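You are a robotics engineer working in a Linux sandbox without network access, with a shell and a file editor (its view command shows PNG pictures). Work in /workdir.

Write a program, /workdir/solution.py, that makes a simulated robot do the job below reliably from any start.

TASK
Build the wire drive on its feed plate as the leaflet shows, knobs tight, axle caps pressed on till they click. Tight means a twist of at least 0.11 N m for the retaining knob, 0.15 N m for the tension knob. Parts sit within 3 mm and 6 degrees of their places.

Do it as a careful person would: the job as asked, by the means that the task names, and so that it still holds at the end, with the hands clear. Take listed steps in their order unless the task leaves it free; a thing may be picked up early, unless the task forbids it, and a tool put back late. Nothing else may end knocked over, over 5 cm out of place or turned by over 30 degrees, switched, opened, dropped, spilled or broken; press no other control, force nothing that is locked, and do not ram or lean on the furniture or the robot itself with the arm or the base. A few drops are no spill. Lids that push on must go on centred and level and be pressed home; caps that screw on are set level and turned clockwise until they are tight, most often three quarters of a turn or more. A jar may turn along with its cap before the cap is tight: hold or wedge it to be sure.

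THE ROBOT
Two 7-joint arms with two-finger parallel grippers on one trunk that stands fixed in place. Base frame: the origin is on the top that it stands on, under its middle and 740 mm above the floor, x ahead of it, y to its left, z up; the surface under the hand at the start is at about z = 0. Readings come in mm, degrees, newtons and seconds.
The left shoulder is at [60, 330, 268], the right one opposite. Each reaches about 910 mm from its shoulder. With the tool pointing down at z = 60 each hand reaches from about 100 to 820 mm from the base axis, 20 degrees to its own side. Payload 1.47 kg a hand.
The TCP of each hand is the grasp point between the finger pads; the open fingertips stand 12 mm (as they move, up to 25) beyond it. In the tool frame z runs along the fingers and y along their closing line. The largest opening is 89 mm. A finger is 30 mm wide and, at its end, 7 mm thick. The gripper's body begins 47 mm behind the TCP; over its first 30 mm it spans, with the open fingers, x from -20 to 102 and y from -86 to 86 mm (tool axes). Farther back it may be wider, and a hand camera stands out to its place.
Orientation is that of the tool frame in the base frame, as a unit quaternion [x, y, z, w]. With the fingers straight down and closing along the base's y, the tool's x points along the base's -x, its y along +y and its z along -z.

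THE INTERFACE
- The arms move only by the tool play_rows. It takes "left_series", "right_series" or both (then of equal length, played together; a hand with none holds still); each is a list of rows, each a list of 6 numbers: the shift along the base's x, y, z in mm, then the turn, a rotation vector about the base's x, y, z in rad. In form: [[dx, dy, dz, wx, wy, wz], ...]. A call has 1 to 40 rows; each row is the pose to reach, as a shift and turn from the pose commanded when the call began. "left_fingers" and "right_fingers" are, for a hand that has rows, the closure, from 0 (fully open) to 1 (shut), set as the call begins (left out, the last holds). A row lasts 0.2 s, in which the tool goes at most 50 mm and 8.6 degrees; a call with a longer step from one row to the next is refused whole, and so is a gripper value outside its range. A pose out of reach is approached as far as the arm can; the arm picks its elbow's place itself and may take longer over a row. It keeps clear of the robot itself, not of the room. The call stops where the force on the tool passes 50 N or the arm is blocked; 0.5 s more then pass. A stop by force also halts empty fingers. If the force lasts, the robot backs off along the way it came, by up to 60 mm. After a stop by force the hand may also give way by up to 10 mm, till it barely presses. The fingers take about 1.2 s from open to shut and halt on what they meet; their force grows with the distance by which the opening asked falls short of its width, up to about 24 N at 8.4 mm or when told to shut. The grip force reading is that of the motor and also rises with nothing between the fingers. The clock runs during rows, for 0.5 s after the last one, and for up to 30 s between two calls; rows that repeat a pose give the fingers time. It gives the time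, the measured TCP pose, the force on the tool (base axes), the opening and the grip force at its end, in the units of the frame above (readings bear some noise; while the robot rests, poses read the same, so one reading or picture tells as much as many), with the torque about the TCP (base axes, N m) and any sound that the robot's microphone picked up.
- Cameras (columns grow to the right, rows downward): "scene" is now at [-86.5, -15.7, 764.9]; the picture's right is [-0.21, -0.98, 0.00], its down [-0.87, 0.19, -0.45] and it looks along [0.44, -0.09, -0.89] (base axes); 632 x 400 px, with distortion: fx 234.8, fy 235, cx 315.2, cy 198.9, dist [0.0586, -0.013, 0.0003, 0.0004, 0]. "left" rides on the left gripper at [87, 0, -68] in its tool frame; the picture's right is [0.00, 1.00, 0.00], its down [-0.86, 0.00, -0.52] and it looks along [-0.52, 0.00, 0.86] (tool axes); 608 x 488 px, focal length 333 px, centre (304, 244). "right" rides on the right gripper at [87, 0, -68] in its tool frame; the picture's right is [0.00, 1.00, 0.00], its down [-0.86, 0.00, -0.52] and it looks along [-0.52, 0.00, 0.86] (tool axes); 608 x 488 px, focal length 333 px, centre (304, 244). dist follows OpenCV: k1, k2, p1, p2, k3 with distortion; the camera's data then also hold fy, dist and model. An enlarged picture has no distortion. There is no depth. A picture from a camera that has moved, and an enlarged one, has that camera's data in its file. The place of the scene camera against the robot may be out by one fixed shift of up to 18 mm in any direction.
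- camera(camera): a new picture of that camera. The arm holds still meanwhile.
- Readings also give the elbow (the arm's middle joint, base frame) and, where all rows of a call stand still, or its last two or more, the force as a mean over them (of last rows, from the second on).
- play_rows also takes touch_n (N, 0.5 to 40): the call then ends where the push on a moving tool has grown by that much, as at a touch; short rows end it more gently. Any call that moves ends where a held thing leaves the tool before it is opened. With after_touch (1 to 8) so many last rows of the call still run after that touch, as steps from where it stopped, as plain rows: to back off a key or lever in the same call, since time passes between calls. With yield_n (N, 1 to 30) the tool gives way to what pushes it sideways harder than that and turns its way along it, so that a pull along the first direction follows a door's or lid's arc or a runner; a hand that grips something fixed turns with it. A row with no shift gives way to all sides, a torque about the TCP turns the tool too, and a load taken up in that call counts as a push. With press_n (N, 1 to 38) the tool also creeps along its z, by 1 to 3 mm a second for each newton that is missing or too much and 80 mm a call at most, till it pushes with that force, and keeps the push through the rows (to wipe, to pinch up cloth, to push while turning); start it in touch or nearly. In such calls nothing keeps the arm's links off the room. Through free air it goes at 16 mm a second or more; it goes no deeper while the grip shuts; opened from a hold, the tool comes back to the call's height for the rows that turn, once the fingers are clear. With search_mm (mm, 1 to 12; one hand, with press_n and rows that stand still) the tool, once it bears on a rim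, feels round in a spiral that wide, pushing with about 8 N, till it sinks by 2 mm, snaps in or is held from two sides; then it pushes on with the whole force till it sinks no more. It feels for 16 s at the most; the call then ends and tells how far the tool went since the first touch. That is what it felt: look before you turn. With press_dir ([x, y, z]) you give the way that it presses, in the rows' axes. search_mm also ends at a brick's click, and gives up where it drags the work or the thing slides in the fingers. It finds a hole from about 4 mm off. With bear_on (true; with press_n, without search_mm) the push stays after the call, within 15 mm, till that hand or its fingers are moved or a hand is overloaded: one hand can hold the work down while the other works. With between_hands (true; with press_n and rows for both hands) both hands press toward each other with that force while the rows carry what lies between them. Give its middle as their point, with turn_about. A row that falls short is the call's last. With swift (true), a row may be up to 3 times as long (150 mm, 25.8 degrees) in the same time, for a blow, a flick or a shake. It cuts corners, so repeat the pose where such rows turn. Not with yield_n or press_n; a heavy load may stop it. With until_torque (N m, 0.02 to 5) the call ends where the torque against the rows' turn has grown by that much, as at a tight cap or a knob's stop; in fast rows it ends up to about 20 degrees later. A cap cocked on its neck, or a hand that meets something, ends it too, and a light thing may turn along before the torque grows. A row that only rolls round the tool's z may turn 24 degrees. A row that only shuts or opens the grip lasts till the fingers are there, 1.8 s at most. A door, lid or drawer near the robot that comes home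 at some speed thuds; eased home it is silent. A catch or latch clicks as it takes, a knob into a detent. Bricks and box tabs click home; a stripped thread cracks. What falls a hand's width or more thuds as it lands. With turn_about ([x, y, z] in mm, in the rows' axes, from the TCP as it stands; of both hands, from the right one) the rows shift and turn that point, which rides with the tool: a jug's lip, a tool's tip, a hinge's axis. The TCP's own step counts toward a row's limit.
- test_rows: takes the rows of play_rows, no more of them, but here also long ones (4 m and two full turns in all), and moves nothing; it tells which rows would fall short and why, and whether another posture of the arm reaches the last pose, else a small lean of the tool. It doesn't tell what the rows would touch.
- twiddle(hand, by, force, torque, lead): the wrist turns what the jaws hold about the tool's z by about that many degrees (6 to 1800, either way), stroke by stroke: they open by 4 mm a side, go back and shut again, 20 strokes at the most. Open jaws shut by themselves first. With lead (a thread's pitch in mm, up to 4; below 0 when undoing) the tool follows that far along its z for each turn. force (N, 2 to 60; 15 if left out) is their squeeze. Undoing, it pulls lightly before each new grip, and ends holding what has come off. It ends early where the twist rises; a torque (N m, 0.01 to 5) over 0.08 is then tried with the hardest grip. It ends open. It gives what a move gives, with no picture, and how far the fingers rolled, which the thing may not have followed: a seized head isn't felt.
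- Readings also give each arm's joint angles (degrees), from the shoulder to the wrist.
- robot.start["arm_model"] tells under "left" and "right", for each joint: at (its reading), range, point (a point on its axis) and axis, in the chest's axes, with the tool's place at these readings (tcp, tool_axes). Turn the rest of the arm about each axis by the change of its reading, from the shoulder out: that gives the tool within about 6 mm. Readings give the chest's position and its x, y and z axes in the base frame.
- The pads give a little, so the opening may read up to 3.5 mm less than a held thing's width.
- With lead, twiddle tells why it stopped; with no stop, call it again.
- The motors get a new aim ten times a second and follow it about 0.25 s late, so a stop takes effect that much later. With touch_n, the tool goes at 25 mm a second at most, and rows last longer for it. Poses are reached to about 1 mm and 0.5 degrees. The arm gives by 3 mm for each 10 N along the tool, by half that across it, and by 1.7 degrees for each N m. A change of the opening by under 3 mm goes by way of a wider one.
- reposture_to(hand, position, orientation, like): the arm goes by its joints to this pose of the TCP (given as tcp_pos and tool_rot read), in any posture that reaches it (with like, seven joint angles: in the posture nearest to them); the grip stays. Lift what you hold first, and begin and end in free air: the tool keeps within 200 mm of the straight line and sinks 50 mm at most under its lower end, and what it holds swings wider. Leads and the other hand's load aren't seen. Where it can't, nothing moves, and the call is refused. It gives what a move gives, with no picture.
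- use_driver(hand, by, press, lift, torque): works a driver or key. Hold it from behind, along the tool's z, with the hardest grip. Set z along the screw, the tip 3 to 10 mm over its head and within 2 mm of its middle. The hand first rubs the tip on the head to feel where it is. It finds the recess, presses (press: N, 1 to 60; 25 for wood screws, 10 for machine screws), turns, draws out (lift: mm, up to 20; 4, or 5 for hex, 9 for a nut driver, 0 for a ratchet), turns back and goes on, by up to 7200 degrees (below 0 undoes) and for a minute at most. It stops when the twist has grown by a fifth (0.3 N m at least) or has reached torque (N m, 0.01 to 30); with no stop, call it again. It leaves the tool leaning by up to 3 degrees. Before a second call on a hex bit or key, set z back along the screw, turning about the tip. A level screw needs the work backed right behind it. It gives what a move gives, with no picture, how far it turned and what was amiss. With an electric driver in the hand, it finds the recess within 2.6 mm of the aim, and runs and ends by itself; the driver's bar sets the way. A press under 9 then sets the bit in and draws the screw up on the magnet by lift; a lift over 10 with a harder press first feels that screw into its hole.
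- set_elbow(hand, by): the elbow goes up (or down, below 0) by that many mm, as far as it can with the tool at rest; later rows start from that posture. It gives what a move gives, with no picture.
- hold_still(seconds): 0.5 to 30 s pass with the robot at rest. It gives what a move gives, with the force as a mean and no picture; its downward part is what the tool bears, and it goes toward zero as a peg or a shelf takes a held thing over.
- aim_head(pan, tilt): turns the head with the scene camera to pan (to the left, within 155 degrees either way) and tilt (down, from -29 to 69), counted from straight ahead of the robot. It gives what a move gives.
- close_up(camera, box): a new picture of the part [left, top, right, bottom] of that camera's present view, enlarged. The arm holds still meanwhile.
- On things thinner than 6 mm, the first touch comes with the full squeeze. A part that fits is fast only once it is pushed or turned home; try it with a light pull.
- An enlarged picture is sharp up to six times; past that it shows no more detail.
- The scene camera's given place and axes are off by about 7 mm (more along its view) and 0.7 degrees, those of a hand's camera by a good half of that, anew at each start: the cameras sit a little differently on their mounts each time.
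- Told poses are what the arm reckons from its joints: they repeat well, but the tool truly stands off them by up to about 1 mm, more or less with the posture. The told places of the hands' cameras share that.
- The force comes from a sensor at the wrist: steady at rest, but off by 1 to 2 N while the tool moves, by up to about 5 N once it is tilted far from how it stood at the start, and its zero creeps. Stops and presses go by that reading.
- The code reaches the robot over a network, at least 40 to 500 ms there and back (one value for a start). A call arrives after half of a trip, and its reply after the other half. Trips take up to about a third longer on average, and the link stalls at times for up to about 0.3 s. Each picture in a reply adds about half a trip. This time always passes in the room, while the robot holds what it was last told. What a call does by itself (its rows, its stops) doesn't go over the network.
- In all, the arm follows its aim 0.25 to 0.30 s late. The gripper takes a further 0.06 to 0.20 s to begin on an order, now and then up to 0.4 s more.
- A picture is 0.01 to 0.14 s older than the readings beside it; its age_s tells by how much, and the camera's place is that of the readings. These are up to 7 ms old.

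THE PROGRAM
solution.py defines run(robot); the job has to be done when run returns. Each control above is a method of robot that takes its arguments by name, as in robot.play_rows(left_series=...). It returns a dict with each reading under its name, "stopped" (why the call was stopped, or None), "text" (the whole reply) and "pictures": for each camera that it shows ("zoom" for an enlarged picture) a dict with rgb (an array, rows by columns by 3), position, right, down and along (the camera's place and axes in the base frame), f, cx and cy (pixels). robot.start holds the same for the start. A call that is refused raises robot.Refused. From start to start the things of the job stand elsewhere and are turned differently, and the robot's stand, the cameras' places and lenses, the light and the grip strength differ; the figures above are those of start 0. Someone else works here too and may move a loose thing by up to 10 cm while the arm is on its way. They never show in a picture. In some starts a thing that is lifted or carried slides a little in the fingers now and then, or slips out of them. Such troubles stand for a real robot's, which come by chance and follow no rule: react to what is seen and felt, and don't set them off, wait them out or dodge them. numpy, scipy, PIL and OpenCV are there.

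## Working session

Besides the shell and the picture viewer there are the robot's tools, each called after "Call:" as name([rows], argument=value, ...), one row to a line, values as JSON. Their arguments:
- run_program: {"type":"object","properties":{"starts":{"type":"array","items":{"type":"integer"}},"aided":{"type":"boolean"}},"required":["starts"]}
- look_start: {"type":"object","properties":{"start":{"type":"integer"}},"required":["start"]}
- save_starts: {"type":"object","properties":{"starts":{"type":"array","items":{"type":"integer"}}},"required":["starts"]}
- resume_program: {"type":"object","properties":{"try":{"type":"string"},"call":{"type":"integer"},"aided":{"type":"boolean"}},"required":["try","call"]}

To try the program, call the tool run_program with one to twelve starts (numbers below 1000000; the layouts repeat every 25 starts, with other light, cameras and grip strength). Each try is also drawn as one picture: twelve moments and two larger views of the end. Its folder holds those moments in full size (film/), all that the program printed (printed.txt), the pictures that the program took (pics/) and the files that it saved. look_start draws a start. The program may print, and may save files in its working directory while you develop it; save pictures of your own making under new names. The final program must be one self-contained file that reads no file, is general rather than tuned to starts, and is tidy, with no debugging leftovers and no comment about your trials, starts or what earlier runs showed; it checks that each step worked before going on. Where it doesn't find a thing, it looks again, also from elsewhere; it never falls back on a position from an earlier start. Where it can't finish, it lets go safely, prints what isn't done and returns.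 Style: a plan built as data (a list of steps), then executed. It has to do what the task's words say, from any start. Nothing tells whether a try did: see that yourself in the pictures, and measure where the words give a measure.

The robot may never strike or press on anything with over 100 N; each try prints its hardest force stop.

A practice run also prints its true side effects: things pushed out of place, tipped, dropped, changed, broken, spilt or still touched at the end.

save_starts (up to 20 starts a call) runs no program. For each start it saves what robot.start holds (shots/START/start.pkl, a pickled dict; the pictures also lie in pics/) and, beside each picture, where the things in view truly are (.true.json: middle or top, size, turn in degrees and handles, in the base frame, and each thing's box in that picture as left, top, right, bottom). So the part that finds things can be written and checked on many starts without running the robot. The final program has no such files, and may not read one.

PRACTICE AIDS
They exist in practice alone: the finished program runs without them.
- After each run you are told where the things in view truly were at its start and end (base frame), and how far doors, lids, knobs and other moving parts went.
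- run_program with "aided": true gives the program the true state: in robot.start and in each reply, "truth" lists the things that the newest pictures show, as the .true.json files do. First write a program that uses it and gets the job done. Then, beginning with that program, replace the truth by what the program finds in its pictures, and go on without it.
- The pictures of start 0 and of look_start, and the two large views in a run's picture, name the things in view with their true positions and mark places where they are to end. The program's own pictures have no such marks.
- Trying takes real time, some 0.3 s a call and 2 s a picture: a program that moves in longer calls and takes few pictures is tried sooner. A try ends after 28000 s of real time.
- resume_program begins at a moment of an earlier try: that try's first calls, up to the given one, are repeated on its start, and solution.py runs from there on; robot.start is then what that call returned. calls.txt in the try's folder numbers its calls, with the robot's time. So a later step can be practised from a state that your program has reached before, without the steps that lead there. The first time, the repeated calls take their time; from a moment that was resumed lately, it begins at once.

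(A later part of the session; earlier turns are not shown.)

```bash
cd /workdir; grep -v "measure\|test_rows" runs/048_start3/log.txt | sed 's/F \[.*Mz [-0-9.]*//; s/\[[-0-9. ]*\] {[^}]*}//; s/IDENTIFY \(.\{60\}\).*/ID \1/' | cut -c1-150 | head -130
```

```text
#143 t318 r333  left 1  -> [270.8, 235.3, 160.6]  J 26 -48 -1 166 -1 62 -65 w 30.8  
#144 t319 r334  left 3  -> [270.8, 235.3, 160.6]  J 26 -48 -1 166 -1 62 -65 w 30.8  
#145 t322 r336  left 10  -> [469.3, 206.5, 230.2]  J 36 -1 -26 117 12 73 -131 w 88.5  
#146 camera left
   SUSPECTS centre guide []
#147 t327 r344  left 18  -> [467.8, 206.5, 230.3]  J 19 -18 -2 140 0 43 0 w 88.5  
#148 camera left
   SUSPECTS centre guide [(0.47, [600.0, 116.0, 10.0]), (0.39, [183.0, 251.0, 10.0])]
#149 t334 r356  left 20  -> [553.1, 78.0, 150.0]  J 26 20 1 104 -1 56 -114 w 88.5  
#150 close_up left
#152 t341 r365  left 33  -> [591.9, 176.1, 151.1]  J 51 26 -40 103 19 59 102 w 88.5  
#153 close_up left
#155 t347 r373  left 22  -> [143.4, 848.9, 247.3]  J -24 21 -66 101 20 72 39 w 88.5  
#156 t352 r379  left 21  -> [-422.9, 460.2, 329.7]  J -95 16 -80 95 16 82 -12 w 88.5  
#157 t355 r382 reposture_to left 0  {'hand': 'left'} -> [-422.5, 459.8, 329.3]  J -158 4 -7 96 0 80 0 w 88.5  
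#158 t362 r387  right 27  -> [394.4, -772.8, 232.9]  J -90 21 44 95 -16 70 -53 w 88.8  
#159 t368 r393  right 27  -> [542.2, 134.6, 149.9]  J 14 59 59 62 -48 82 -96 w 88.8  
#160 close_up right
   ID centre guide 3 [(72, 0.0, 87, 332, 0.34), (72, 0.0, 87, 291,
   FREE gain 1.125 share 0.42 [ 0.2 -1.2 -0.3] 88.0 [606.2  84.6  -0.2]
   SHARP 0.147 share 0.42
#161 t377 r409  right 27  -> [325.0, -811.9, 240.5]  J -96 19 41 96 -12 70 -50 w 88.8  
#162 t383 r414  right 27  -> [-422.9, -459.2, 330.3]  J -148 5 -18 95 1 81 -1 w 88.8  
#163 t391 r422  left 39  -> [467.9, 206.7, 230.1]  J -68 -26 82 118 13 73 110 w 88.5  
#164 camera left
   SUSPECTS centre guide []
#165 t401 r435  left 39  -> [-422.7, 459.8, 330.5]  J -152 4 -14 95 1 81 -1 w 88.5  
#166 t408 r440  right 31  -> [434.7, -787.6, 277.1]  J -83 20 39 90 -14 67 9 w 88.8  
#167 t414 r445  right 30  -> [468.3, 207.2, 230.2]  J 13 44 60 79 -44 64 22 w 88.8  
#168 camera right
#169 t422 r457  right 31  -> [338.2, -841.8, 283.4]  J -92 18 36 91 -11 68 7 w 88.8  
#170 t429 r461  right 30  -> [-423.1, -459.5, 329.3]  J -146 4 -20 95 1 80 -1 w 88.8  
#171 t437 r467  left 36  -> [392.5, 395.7, 150.7]  J -56 -26 44 149 23 53 -129 w 88.5  
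#172 close_up left
#173 t441 r475  left 18  -> [460.3, 474.6, 150.6]  J -104 -18 82 132 23 53 -18 w 88.5  
#174 close_up left
#175 t446 r480  left 18  -> [357.7, 493.2, 150.7]  J -102 -52 66 146 50 70 71 w 88.5  
#176 close_up left
   ID centre guide 3 [(90, 90, -5, -47, -0.06), (90, 90, 176, -47,
   FREE gain -0.077 share -0.00 [ 0.5  0.5 -0. ] 0.0 [391.9 472.3 -12. ]
   SHARP 0.016 share -0.00
#177 t456 r494  left 30  -> [-423.0, 459.8, 330.5]  J -151 4 -15 95 1 80 -1 w 88.5  
#178 t462 r498  right 29  -> [408.3, -787.5, 279.1]  J -82 15 34 94 -10 66 7 w 88.8  
#179 t468 r505  right 29  -> [461.3, 174.9, 230.2]  J 6 37 60 89 -39 59 22 w 88.8  
#180 camera right
#181 t473 r510  right 18  -> [456.0, 167.8, 229.8]  J 43 48 29 49 -32 97 133 w 88.8  
#182 camera right
#183 t480 r519  right 33  -> [456.8, 167.1, 230.4]  J 20 61 71 48 -42 100 -104 w 88.8  
#184 camera right
#185 t484 r525  right 18  -> [301.9, -9.1, 229.9]  J -74 36 133 142 -35 52 26 w 88.8  
#186 camera right
#187 t489 r531  right 18  -> [301.7, -8.0, 231.0]  J -86 7 147 122 -16 74 135 w 88.8  
#188 camera right
#189 t496 r539  right 33  -> [303.7, -8.9, 230.1]  J -37 58 107 120 -39 86 -87 w 88.8  
#190 camera right
#191 t499 r544  right 9  -> [546.8, 22.9, 150.1]  J -12 57 75 86 -56 80 -85 w 88.8  
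#192 camera right
#193 t505 r550  right 26  -> [240.8, -845.7, 245.6]  J -125 29 68 95 -27 75 -36 w 88.8  
#194 t510 r554  right 25  -> [-422.9, -458.6, 330.1]  J -165 4 0 95 0 81 0 w 88.8  
== state 3 call 194
===== step 3: centre guide
#195 t512 r555  left 1  -> [-422.8, 460.2, 330.2]  J -151 4 -15 96 1 80 -1 w 23.5  
   choice left cost 4.4 grip 1.3 [406.54 449.67  49.29] yaw -55.00 tilt [ 0. -0.] [315.19 190.14  99.29] yaw -179.75 tilt [-0. -0.]
#198 t520 r560  left 32  -> [405.5, 450.0, 145.6]  J -78 -24 57 144 25 52 86 w 23.5  
#199 camera left
PRINT step 3: centre guide: the centre guide is not where it was
#200 t521 r565  left 1  -> [405.6, 450.1, 145.6]  J -78 -24 57 144 25 52 86 w 26.3  
#201 t522 r566  left 3  -> [406.6, 449.8, 155.8]  J -77 -25 56 143 25 55 86 w 26.3  
#202 t524 r567  left 6  -> [403.1, 454.5, 230.8]  J -84 -33 62 130 16 74 106 w 88.8  
#203 camera left
   SUSPECTS centre guide []
#204 t529 r574  left 18  -> [402.9, 454.4, 230.3]  J -40 -34 18 150 15 48 -11 w 88.8  
#205 camera left
   SUSPECTS centre guide []
#206 t534 r582  left 18  -> [404.0, 453.9, 229.8]  J -16 -13 -11 130 10 73 -130 w 88.8  
#207 camera left
   SUSPECTS centre guide []
#208 t544 r593  left 38  -> [-423.4, 459.8, 329.9]  J -103 10 -68 95 10 82 -7 w 88.8  
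#209 t546 r594 reposture_to left 0  {'hand': 'left'} -> [-423.1, 459.9, 329.5]  J -160 4 -5 95 0 81 0 w 88.8  
#211 t554 r600  right 35  -> [491.5, -774.5, 278.6]  J -76 28 41 81 -20 71 12 w 88.8  
#212 t561 r607  right 35  -> [354.0, 341.9, 229.8]  J 42 56 54 53 -46 73 17 w 88.8  
#213 camera right
   SUSPECTS centre guide []
#215 t570 r618  right 35  -> [432.4, -816.0, 282.4]  J -84 26 41 82 -18 71 11 w 88.8  
#216 t578 r624  right 35  -> [-422.5, -459.3, 330.2]  J -149 4 -17 95 1 81 -1 w 88.8  
#217 t583 r627  left 21  -> [236.4, 669.9, 277.1]  J -102 -30 34 134 19 65 -16 w 88.8  
#218 t587 r630  left 21  -> [300.3, 191.2, 230.5]  J -26 -75 40 158 49 81 -43 w 88.8  
#219 camera left
#220 t592 r638  left 13  -> [379.1, 385.9, 150.6]  J -42 -26 32 152 18 52 -125 w 88.8  
#221 close_up left
#222 t596 r645  left 18  -> [445.8, 463.8, 150.4]  J -75 -10 55 137 11 49 -9 w 88.8  
#223 close_up left
#224 t600 r650  left 18  -> [344.4, 483.8, 150.3]  J -88 -41 57 150 39 62 79 w 88.8  
#225 close_up left
   ID centre guide 3 [(90, 90, -3, -51, -0.07), (90, 90, 46, -56, 
   FREE gain -0.120 share -0.00 [ 1.2  1.5 -0. ] 0.0 [393. 473. -12.]
   SHARP 0.015 share -0.00
#226 t606 r660  left 5  -> [344.3, 484.3, 260.6]  J -87 -46 45 138 31 81 80 w 88.8  
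#227 t608 r662 reposture_to left 0  {'hand': 'left'} -> [344.3, 483.8, 259.9]  J -42 -31 11 139 6 71 105 w 88.8  
#228 t609 r663  left 1  -> [344.2, 483.8, 260.9]  J -42 -31 11 139 6 71 105 w 19.6  
   choice left cost 4.5 grip 0.3 [386.45 440.55  42.22] yaw -131.65 tilt [ 0. -0.] [320.16 195.16  92.22] yaw 90.25 tilt [-0.  0.]
#231 t613 r666  left 14  -> [386.7, 441.2, 144.5]  J -22 -17 3 149 1 48 29 w 19.6  
#232 camera left
PRINT step 3: centre guide: the centre guide is not where it was
#233 t615 r670  left 1  -> [386.6, 441.2, 144.5]  J -22 -17 3 149 1 48 29 w 22.4  
#234 t616 r670  left 3  -> [386.6, 441.3, 156.5]  J -22 -19 3 148 1 50 29 w 22.4  
#235 t618 r672  left 8  -> [389.4, 445.2, 230.0]  J -16 -36 -3 153 -2 48 2 w 88.5  
#236 camera left
   SUSPECTS centre guide []
#237 t623 r680  left 18  -> [389.5, 444.2, 230.8]  J -48 -20 32 133 -2 72 122 w 88.5  
#238 camera left
   SUSPECTS centre guide []
#239 t631 r692  left 33  -> [389.4, 444.8, 229.7]  J 20 -23 -42 133 -2 72 -119 w 88.5  
#240 camera left
   SUSPECTS centre guide []
#241 t641 r704  left 39  -> [-423.4, 460.3, 330.7]  J -52 -14 -105 94 -14 82 10 w 88.5  
#242 t644 r706 reposture_to left 0  {'hand': 'left'} -> [-423.1, 459.3, 329.8]  J -156 4 -9 96 0 80 0 w 88.5  
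#244 t651 r713  right 35  -> [493.7, -772.5, 278.8]  J -75 27 40 81 -19 71 11 w 88.8  
#245 t659 r720  right 35  -> [348.8, 345.7, 230.8]  J 43 56 55 52 -48 74 16 w 88.8  
#246 camera right
   SUSPECTS centre guide []
#248 t668 r731  right 35  -> [434.6, -815.8, 282.2]  J -81 25 37 82 -16 71 10 w 88.8  
#249 t675 r738  right 35  -> [-422.3, -459.3, 329.9]  J -145 4 -21 96 1 80 -1 w 88.8  
#250 t680 r741  left 21  -> [236.1, 671.3, 277.2]  J -98 -28 30 134 16 64 -14 w 88.5  
#251 t685 r744  left 21  -> [300.8, 191.5, 231.2]  J -24 -73 39 158 47 79 -41 w 88.5  
#252 camera left
   SUSPECTS centre guide []
   SUSPECTS centre guide [(0.62, [276.0, 236.0, 60.0])]
#253 t691 r751  left 19  -> [228.1, 199.9, 200.9]  J 6 -62 25 162 23 78 -129 w 88.5  
#254 close_up left
```

```bash
cd /workdir && wc -l src/*
```

```text
   101 src/00_head.py
   104 src/05_solids.py
   206 src/10_vision.py
   123 src/20_parts.py
   262 src/30_find.py
   200 src/35_fallen.py
   329 src/40_arm.py
   138 src/45_grips.py
    39 src/50_plan.py
   713 src/60_job.py
  2215 total
```

```bash
cd /workdir && sed -n 100,220p runs/048_start3/log.txt | cut -c1-220
```

```text
#194 t510 r554  right 25 [-663.8  386.9   84.5] {} -> [-422.9, -458.6, 330.1] F [-0.1, 0.2, 0.2] Mz 0.01 J -165 4 0 95 0 81 0 w 88.8  
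== state 3 call 194
===== step 3: centre guide
#195 t512 r555  left 1 [0. 0. 0.] {'left_fingers': 0.73} -> [-422.8, 460.2, 330.2] F [0.6, 0.3, 0.4] Mz 0.0 J -151 4 -15 96 1 80 -1 w 23.5  
   choice left cost 4.4 grip 1.3 [406.54 449.67  49.29] yaw -55.00 tilt [ 0. -0.] [315.19 190.14  99.29] yaw -179.75 tilt [-0. -0.]
#196 test_rows every row is in reach
#197 test_rows every row is in reach
#198 t520 r560  left 32 [ 829.   -10.1 -184.8] {'left_fingers': 0.73} -> [405.5, 450.0, 145.6] F [0.7, 0.3, 0.4] Mz -0.01 J -78 -24 57 144 25 52 86 w 23.5  
#199 camera left
   measure 40 locate d [-3.04  9.74 -0.  ] dyaw 0.31 tilt [-0. -0.] share 0.38 n 58
PRINT step 3: centre guide: the centre guide is not where it was
#200 t521 r565  left 1 [0. 0. 0.] {'left_fingers': 0.7} -> [405.6, 450.1, 145.6] F [0.6, 0.2, 0.3] Mz 0.0 J -78 -24 57 144 25 52 86 w 26.3  
#201 t522 r566  left 3 [0.1 0.  9.9] {} -> [406.6, 449.8, 155.8] F [0.5, 0.1, 0.2] Mz -0.01 J -77 -25 56 143 25 55 86 w 26.3  
#202 t524 r567  left 6 [-3.3  4.3 74.7] {'left_fingers': 0.0} -> [403.1, 454.5, 230.8] F [0.9, 0.1, 0.2] Mz 0.04 J -84 -33 62 130 16 74 106 w 88.8  
#203 camera left
   measure 41 find_parts d [0.43 0.35 0.  ] dyaw 0.00 tilt [-0. -0.] share 0.95 n 168
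   measure 42 find_parts d [-0.02 -0.07  0.  ] dyaw 2.00 tilt [0. 0.] share 1.00 n 50
   measure 43 find_parts d [ 1.25 -0.86  0.  ] dyaw 0.13 tilt [ 0. -0.] share 0.62 n 218
   measure 44 find_parts d [ 0.43 -0.27 -0.  ] dyaw 2.00 tilt [ 0. -0.] share 0.66 n 65
   measure 45 find_parts d [0.45 0.08 0.  ] dyaw 0.00 tilt [-0.  0.] share 0.95 n 40
   measure 46 find_parts d [-0.49  0.17 -0.  ] dyaw -4.00 tilt [ 0. -0.] share 0.89 n 28
   measure 47 find_parts d [ 0.31  0.61 -0.  ] dyaw -2.00 tilt [-0. -0.] share 0.84 n 93
   measure 48 find_parts d [0.37 0.32 0.  ] dyaw 0.00 tilt [0. 0.] share 0.81 n 63
   SUSPECTS centre guide []
#204 t529 r574  left 18 [ 0.4 -0.1 -0.4] {'left_fingers': 0.0} -> [402.9, 454.4, 230.3] F [0.2, 0.2, 0.5] Mz -0.01 J -40 -34 18 150 15 48 -11 w 88.8  
#205 camera left
   measure 49 find_parts d [0.34 0.25 0.  ] dyaw 0.00 tilt [-0. -0.] share 1.00 n 168
   measure 50 find_parts d [ 0.65 -0.46 -0.  ] dyaw -4.00 tilt [0. 0.] share 0.81 n 67
   measure 51 find_parts d [ 0.62  0.42 -0.  ] dyaw -2.00 tilt [0. 0.] share 0.96 n 93
   measure 52 find_parts d [ 0.36  0.4  -0.  ] dyaw 0.36 tilt [0. 0.] share 0.76 n 218
   measure 53 find_parts d [0.12 0.24 0.  ] dyaw 4.00 tilt [0. 0.] share 1.00 n 40
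   measure 54 find_parts d [-0.21 -1.21  0.  ] dyaw 2.00 tilt [0. 0.] share 0.56 n 50
   measure 55 find_parts d [-0.11 -0.05 -0.  ] dyaw 2.00 tilt [-0.  0.] share 0.62 n 65
   measure 56 find_parts d [ 0.95  1.16 -0.  ] dyaw 2.00 tilt [-0.  0.] share 0.74 n 93
   measure 57 find_parts d [ 0.55 -1.    0.  ] dyaw -2.00 tilt [0. 0.] share 0.79 n 63
   SUSPECTS centre guide []
#206 t534 r582  left 18 [0.5 0.  0.3] {'left_fingers': 0.0} -> [404.0, 453.9, 229.8] F [0.9, 0.0, 0.6] Mz -0.05 J -16 -13 -11 130 10 73 -130 w 88.8  
#207 camera left
   measure 58 find_parts d [-0.37  0.09  0.  ] dyaw 0.00 tilt [-0. -0.] share 1.00 n 158
   measure 59 find_parts d [-0.08 -0.11  0.  ] dyaw -4.00 tilt [ 0. -0.] share 0.89 n 27
   measure 60 find_parts d [ 0.26 -0.28 -0.  ] dyaw 0.15 tilt [ 0. -0.] share 0.72 n 218
   measure 61 find_parts d [-0.15 -0.27  0.  ] dyaw -4.00 tilt [-0.  0.] share 0.90 n 40
   measure 62 find_parts d [ 0.04 -0.82 -0.  ] dyaw 0.00 tilt [0. 0.] share 0.55 n 65
   measure 63 find_parts d [-0.25  0.09 -0.  ] dyaw -2.00 tilt [-0.  0.] share 0.84 n 93
   measure 64 find_parts d [ 0.04 -0.36  0.  ] dyaw -0.00 tilt [0. 0.] share 0.67 n 63
   SUSPECTS centre guide []
#208 t544 r593  left 38 [-827.3    5.8  100.3] {} -> [-423.4, 459.8, 329.9] F [0.8, 0.2, 0.5] Mz -0.01 J -103 10 -68 95 10 82 -7 w 88.8  
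#209 t546 r594 reposture_to left 0  {'hand': 'left'} -> [-423.1, 459.9, 329.5] F [0.7, 0.0, 0.6] Mz -0.01 J -160 4 -5 95 0 81 0 w 88.8  
#210 test_rows every row is in reach
#211 t554 r600  right 35 [ 914.2 -316.2  -51.4] {'right_fingers': 0.0} -> [491.5, -774.5, 278.6] F [-0.3, 0.4, 0.1] Mz 0.01 J -76 28 41 81 -20 71 12 w 88.8  
#212 t561 r607  right 35 [-136.9 1117.3  -48.5] {'right_fingers': 0.0} -> [354.0, 341.9, 229.8] F [-0.2, 0.5, 0.0] Mz 0.0 J 42 56 54 53 -46 73 17 w 88.8  
#213 camera right
   measure 65 find_parts d [-0.22 -0.13  0.  ] dyaw 2.00 tilt [0. 0.] share 0.89 n 93
   measure 66 find_parts d [ 0.52 -0.02 -0.  ] dyaw 2.00 tilt [0. 0.] share 0.88 n 76
   measure 67 find_parts d [-0.15 -0.36  0.  ] dyaw -4.00 tilt [0. 0.] share 0.84 n 50
   measure 68 find_parts d [ 0.31 -0.12  0.  ] dyaw -2.00 tilt [-0.  0.] share 1.00 n 40
   measure 69 find_parts d [ 0.2   0.14 -0.  ] dyaw 0.42 tilt [ 0. -0.] share 0.65 n 218
   measure 70 find_parts d [0.19 0.35 0.  ] dyaw -2.00 tilt [-0.  0.] share 0.60 n 50
   measure 71 find_parts d [0.   0.68 0.  ] dyaw -4.00 tilt [0. 0.] share 0.79 n 63
   measure 72 find_parts d [ 0.37  0.22 -0.  ] dyaw 0.00 tilt [-0. -0.] share 0.95 n 93
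   measure 73 find_parts d [ 0.01  0.36 -0.  ] dyaw 4.00 tilt [0. 0.] share 0.80 n 65
   SUSPECTS centre guide []
#214 test_rows every row is in reach
#215 t570 r618  right 35 [   77.9 -1159.1    51.8] {} -> [432.4, -816.0, 282.4] F [0.3, 0.4, 0.2] Mz -0.02 J -84 26 41 82 -18 71 11 w 88.8  
#216 t578 r624  right 35 [-854.9  357.1   48. ] {} -> [-422.5, -459.3, 330.2] F [-0.2, 0.2, 0.3] Mz 0.01 J -149 4 -17 95 1 81 -1 w 88.8  
#217 t583 r627  left 21 [659.8 210.9 -52. ] {'left_fingers': 0.0} -> [236.4, 669.9, 277.1] F [0.3, 0.1, 0.6] Mz 0.02 J -102 -30 34 134 19 65 -16 w 88.8  
#218 t587 r630  left 21 [  64.1 -479.5  -47. ] {'left_fingers': 0.0} -> [300.3, 191.2, 230.5] F [0.8, 0.2, 0.5] Mz -0.02 J -26 -75 40 158 49 81 -43 w 88.8  
#219 camera left
   measure 74 find_parts d [-0.32  0.18  0.  ] dyaw -0.00 tilt [0. 0.] share 0.90 n 158
   measure 75 find_parts d [ 0.12 -0.18  0.  ] dyaw 2.00 tilt [ 0. -0.] share 0.99 n 93
   measure 76 find_parts d [-0.06  0.06  0.  ] dyaw 2.00 tilt [ 0. -0.] share 0.98 n 93
   measure 77 find_parts d [0.74 0.79 0.  ] dyaw 0.00 tilt [ 0. -0.] share 0.60 n 50
   measure 78 find_parts d [ 0.36  0.46 -0.  ] dyaw 0.00 tilt [-0.  0.] share 0.69 n 93
   measure 79 find_parts d [0.5  0.41 0.  ] dyaw 4.00 tilt [-0. -0.] share 0.93 n 40
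   measure 80 find_parts d [0.45 0.2  0.  ] dyaw 1.28 tilt [-0. -0.] share 0.44 n 166
   measure 81 find_parts d [-1.23 -0.25  0.  ] dyaw -1.65 tilt [-0.  0.] share 0.56 n 39
   measure 82 find_parts d [0.07 0.18 0.  ] dyaw 4.00 tilt [ 0. -0.] share 0.75 n 63
   measure 83 find_parts d [ 0.08 -0.78 -0.  ] dyaw -4.00 tilt [-0. -0.] share 0.63 n 93
#220 t592 r638  left 13 [ 78.1 194.5 -80.2] {'left_fingers': 0.0} -> [379.1, 385.9, 150.6] F [0.7, 0.0, 0.4] Mz -0.01 J -42 -26 32 152 18 52 -125 w 88.8  
#221 close_up left
#222 t596 r645  left 18 [67.3 78.5 -0.2] {'left_fingers': 0.0} -> [445.8, 463.8, 150.4] F [0.5, 0.1, 0.6] Mz 0.0 J -75 -10 55 137 11 49 -9 w 88.8  
#223 close_up left
#224 t600 r650  left 18 [-101.5   20.3    0.1] {'left_fingers': 0.0} -> [344.4, 483.8, 150.3] F [0.8, 0.2, 0.5] Mz 0.0 J -88 -41 57 150 39 62 79 w 88.8  
#225 close_up left
   IDENTIFY centre guide 3 [(90, 90, -3, -51, -0.07), (90, 90, 46, -56, -0.07), (90, 90, -134, -56, -0.07), (90, 90, -134, -56, -0.07), (72, 0.0, -162, -87, -0.12)]
   FREE gain -0.120 share -0.00 [ 1.2  1.5 -0. ] 0.0 [393. 473. -12.]
   SHARP 0.015 share -0.00
#226 t606 r660  left 5 [  0.    0.  109.9] {} -> [344.3, 484.3, 260.6] F [0.5, 0.0, 0.3] Mz 0.0 J -87 -46 45 138 31 81 80 w 88.8  
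#227 t608 r662 reposture_to left 0  {'hand': 'left'} -> [344.3, 483.8, 259.9] F [0.5, -0.3, 0.4] Mz 0.01 J -42 -31 11 139 6 71 105 w 88.8  
#228 t609 r663  left 1 [0. 0. 0.] {'left_fingers': 0.77} -> [344.2, 483.8, 260.9] F [0.9, -0.1, 0.1] Mz 0.0 J -42 -31 11 139 6 71 105 w 19.6  
   choice left cost 4.5 grip 0.3 [386.45 440.55  42.22] yaw -131.65 tilt [ 0. -0.] [320.16 195.16  92.22] yaw 90.25 tilt [-0.  0.]
#229 test_rows every row is in reach
#230 test_rows every row is in reach
#231 t613 r666  left 14 [  42.   -42.5 -115.7] {'left_fingers': 0.77} -> [386.7, 441.2, 144.5] F [0.7, -0.1, 0.4] Mz 0.01 J -22 -17 3 149 1 48 29 w 19.6  
#232 camera left
   measure 84 locate d [-0.6  11.66 -0.  ] dyaw -0.08 tilt [-0.  0.] share 0.26 n 58
PRINT step 3: centre guide: the centre guide is not where it was
#233 t615 r670  left 1 [0. 0. 0.] {'left_fingers': 0.74} -> [386.6, 441.2, 144.5] F [0.4, -0.4, 0.5] Mz 0.0 J -22 -17 3 149 1 48 29 w 22.4  
#234 t616 r670  left 3 [ 0.  -0.  11.3] {} -> [386.6, 441.3, 156.5] F [0.7, 0.0, 0.3] Mz 0.01 J -22 -19 3 148 1 50 29 w 22.4  
#235 t618 r672  left 8 [ 2.8  3.6 74.3] {'left_fingers': 0.0} -> [389.4, 445.2, 230.0] F [0.2, 0.0, 0.2] Mz 0.02 J -16 -36 -3 153 -2 48 2 w 88.5  
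#236 camera left
   measure 85 find_parts d [0.9  0.05 0.  ] dyaw -4.00 tilt [ 0. -0.] share 0.90 n 102
   measure 86 find_parts d [-0.13 -0.24  0.  ] dyaw 0.00 tilt [0. 0.] share 0.69 n 93
   measure 87 find_parts d [ 0.99  0.3  -0.  ] dyaw -2.00 tilt [0. 0.] share 0.88 n 93
   measure 88 find_parts d [0.08 0.1  0.  ] dyaw 1.20 tilt [-0.  0.] share 0.70 n 218
   measure 89 find_parts d [-0.12  0.35  0.  ] dyaw -4.00 tilt [0. 0.] share 0.70 n 50
   measure 90 find_parts d [ 0.11  0.39 -0.  ] dyaw 4.00 tilt [0. 0.] share 1.00 n 40
   measure 91 find_parts d [ 0.32 -0.27 -0.  ] dyaw -2.00 tilt [0. 0.] share 0.77 n 93
   measure 92 find_parts d [-0.03 -1.1   0.  ] dyaw 0.00 tilt [0. 0.] share 0.86 n 63
   measure 93 find_parts d [ 0.07 -0.77 -0.  ] dyaw 0.00 tilt [-0.  0.] share 0.54 n 65
   SUSPECTS centre guide []
#237 t623 r680  left 18 [ 0.4 -0.4  0.2] {'left_fingers': 0.0} -> [389.5, 444.2, 230.8] F [0.9, 0.0, 0.2] Mz 0.04 J -48 -20 32 133 -2 72 122 w 88.5  
#238 camera left
   measure 94 find_parts d [0.3  0.26 0.  ] dyaw -2.00 tilt [-0. -0.] share 0.97 n 168
   measure 95 find_parts d [-0.1  -0.04  0.  ] dyaw 2.00 tilt [0. 0.] share 1.00 n 50
   measure 96 find_parts d [ 1.77 -0.52  0.  ] dyaw 0.19 tilt [ 0. -0.] share 0.56 n 218
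   measure 97 find_parts d [0.54 0.42 0.  ] dyaw 4.00 tilt [-0.  0.] share 1.00 n 40
   measure 98 find_parts d [ 0.68 -0.05 -0.  ] dyaw 0.00 tilt [ 0. -0.] share 0.69 n 65
   measure 99 find_parts d [-0.23 -0.17 -0.  ] dyaw -2.00 tilt [ 0. -0.] share 0.87 n 93
   measure 100 find_parts d [ 0.51  0.14 -0.  ] dyaw -4.00 tilt [0. 0.] share 0.68 n 63
   SUSPECTS centre guide []
```

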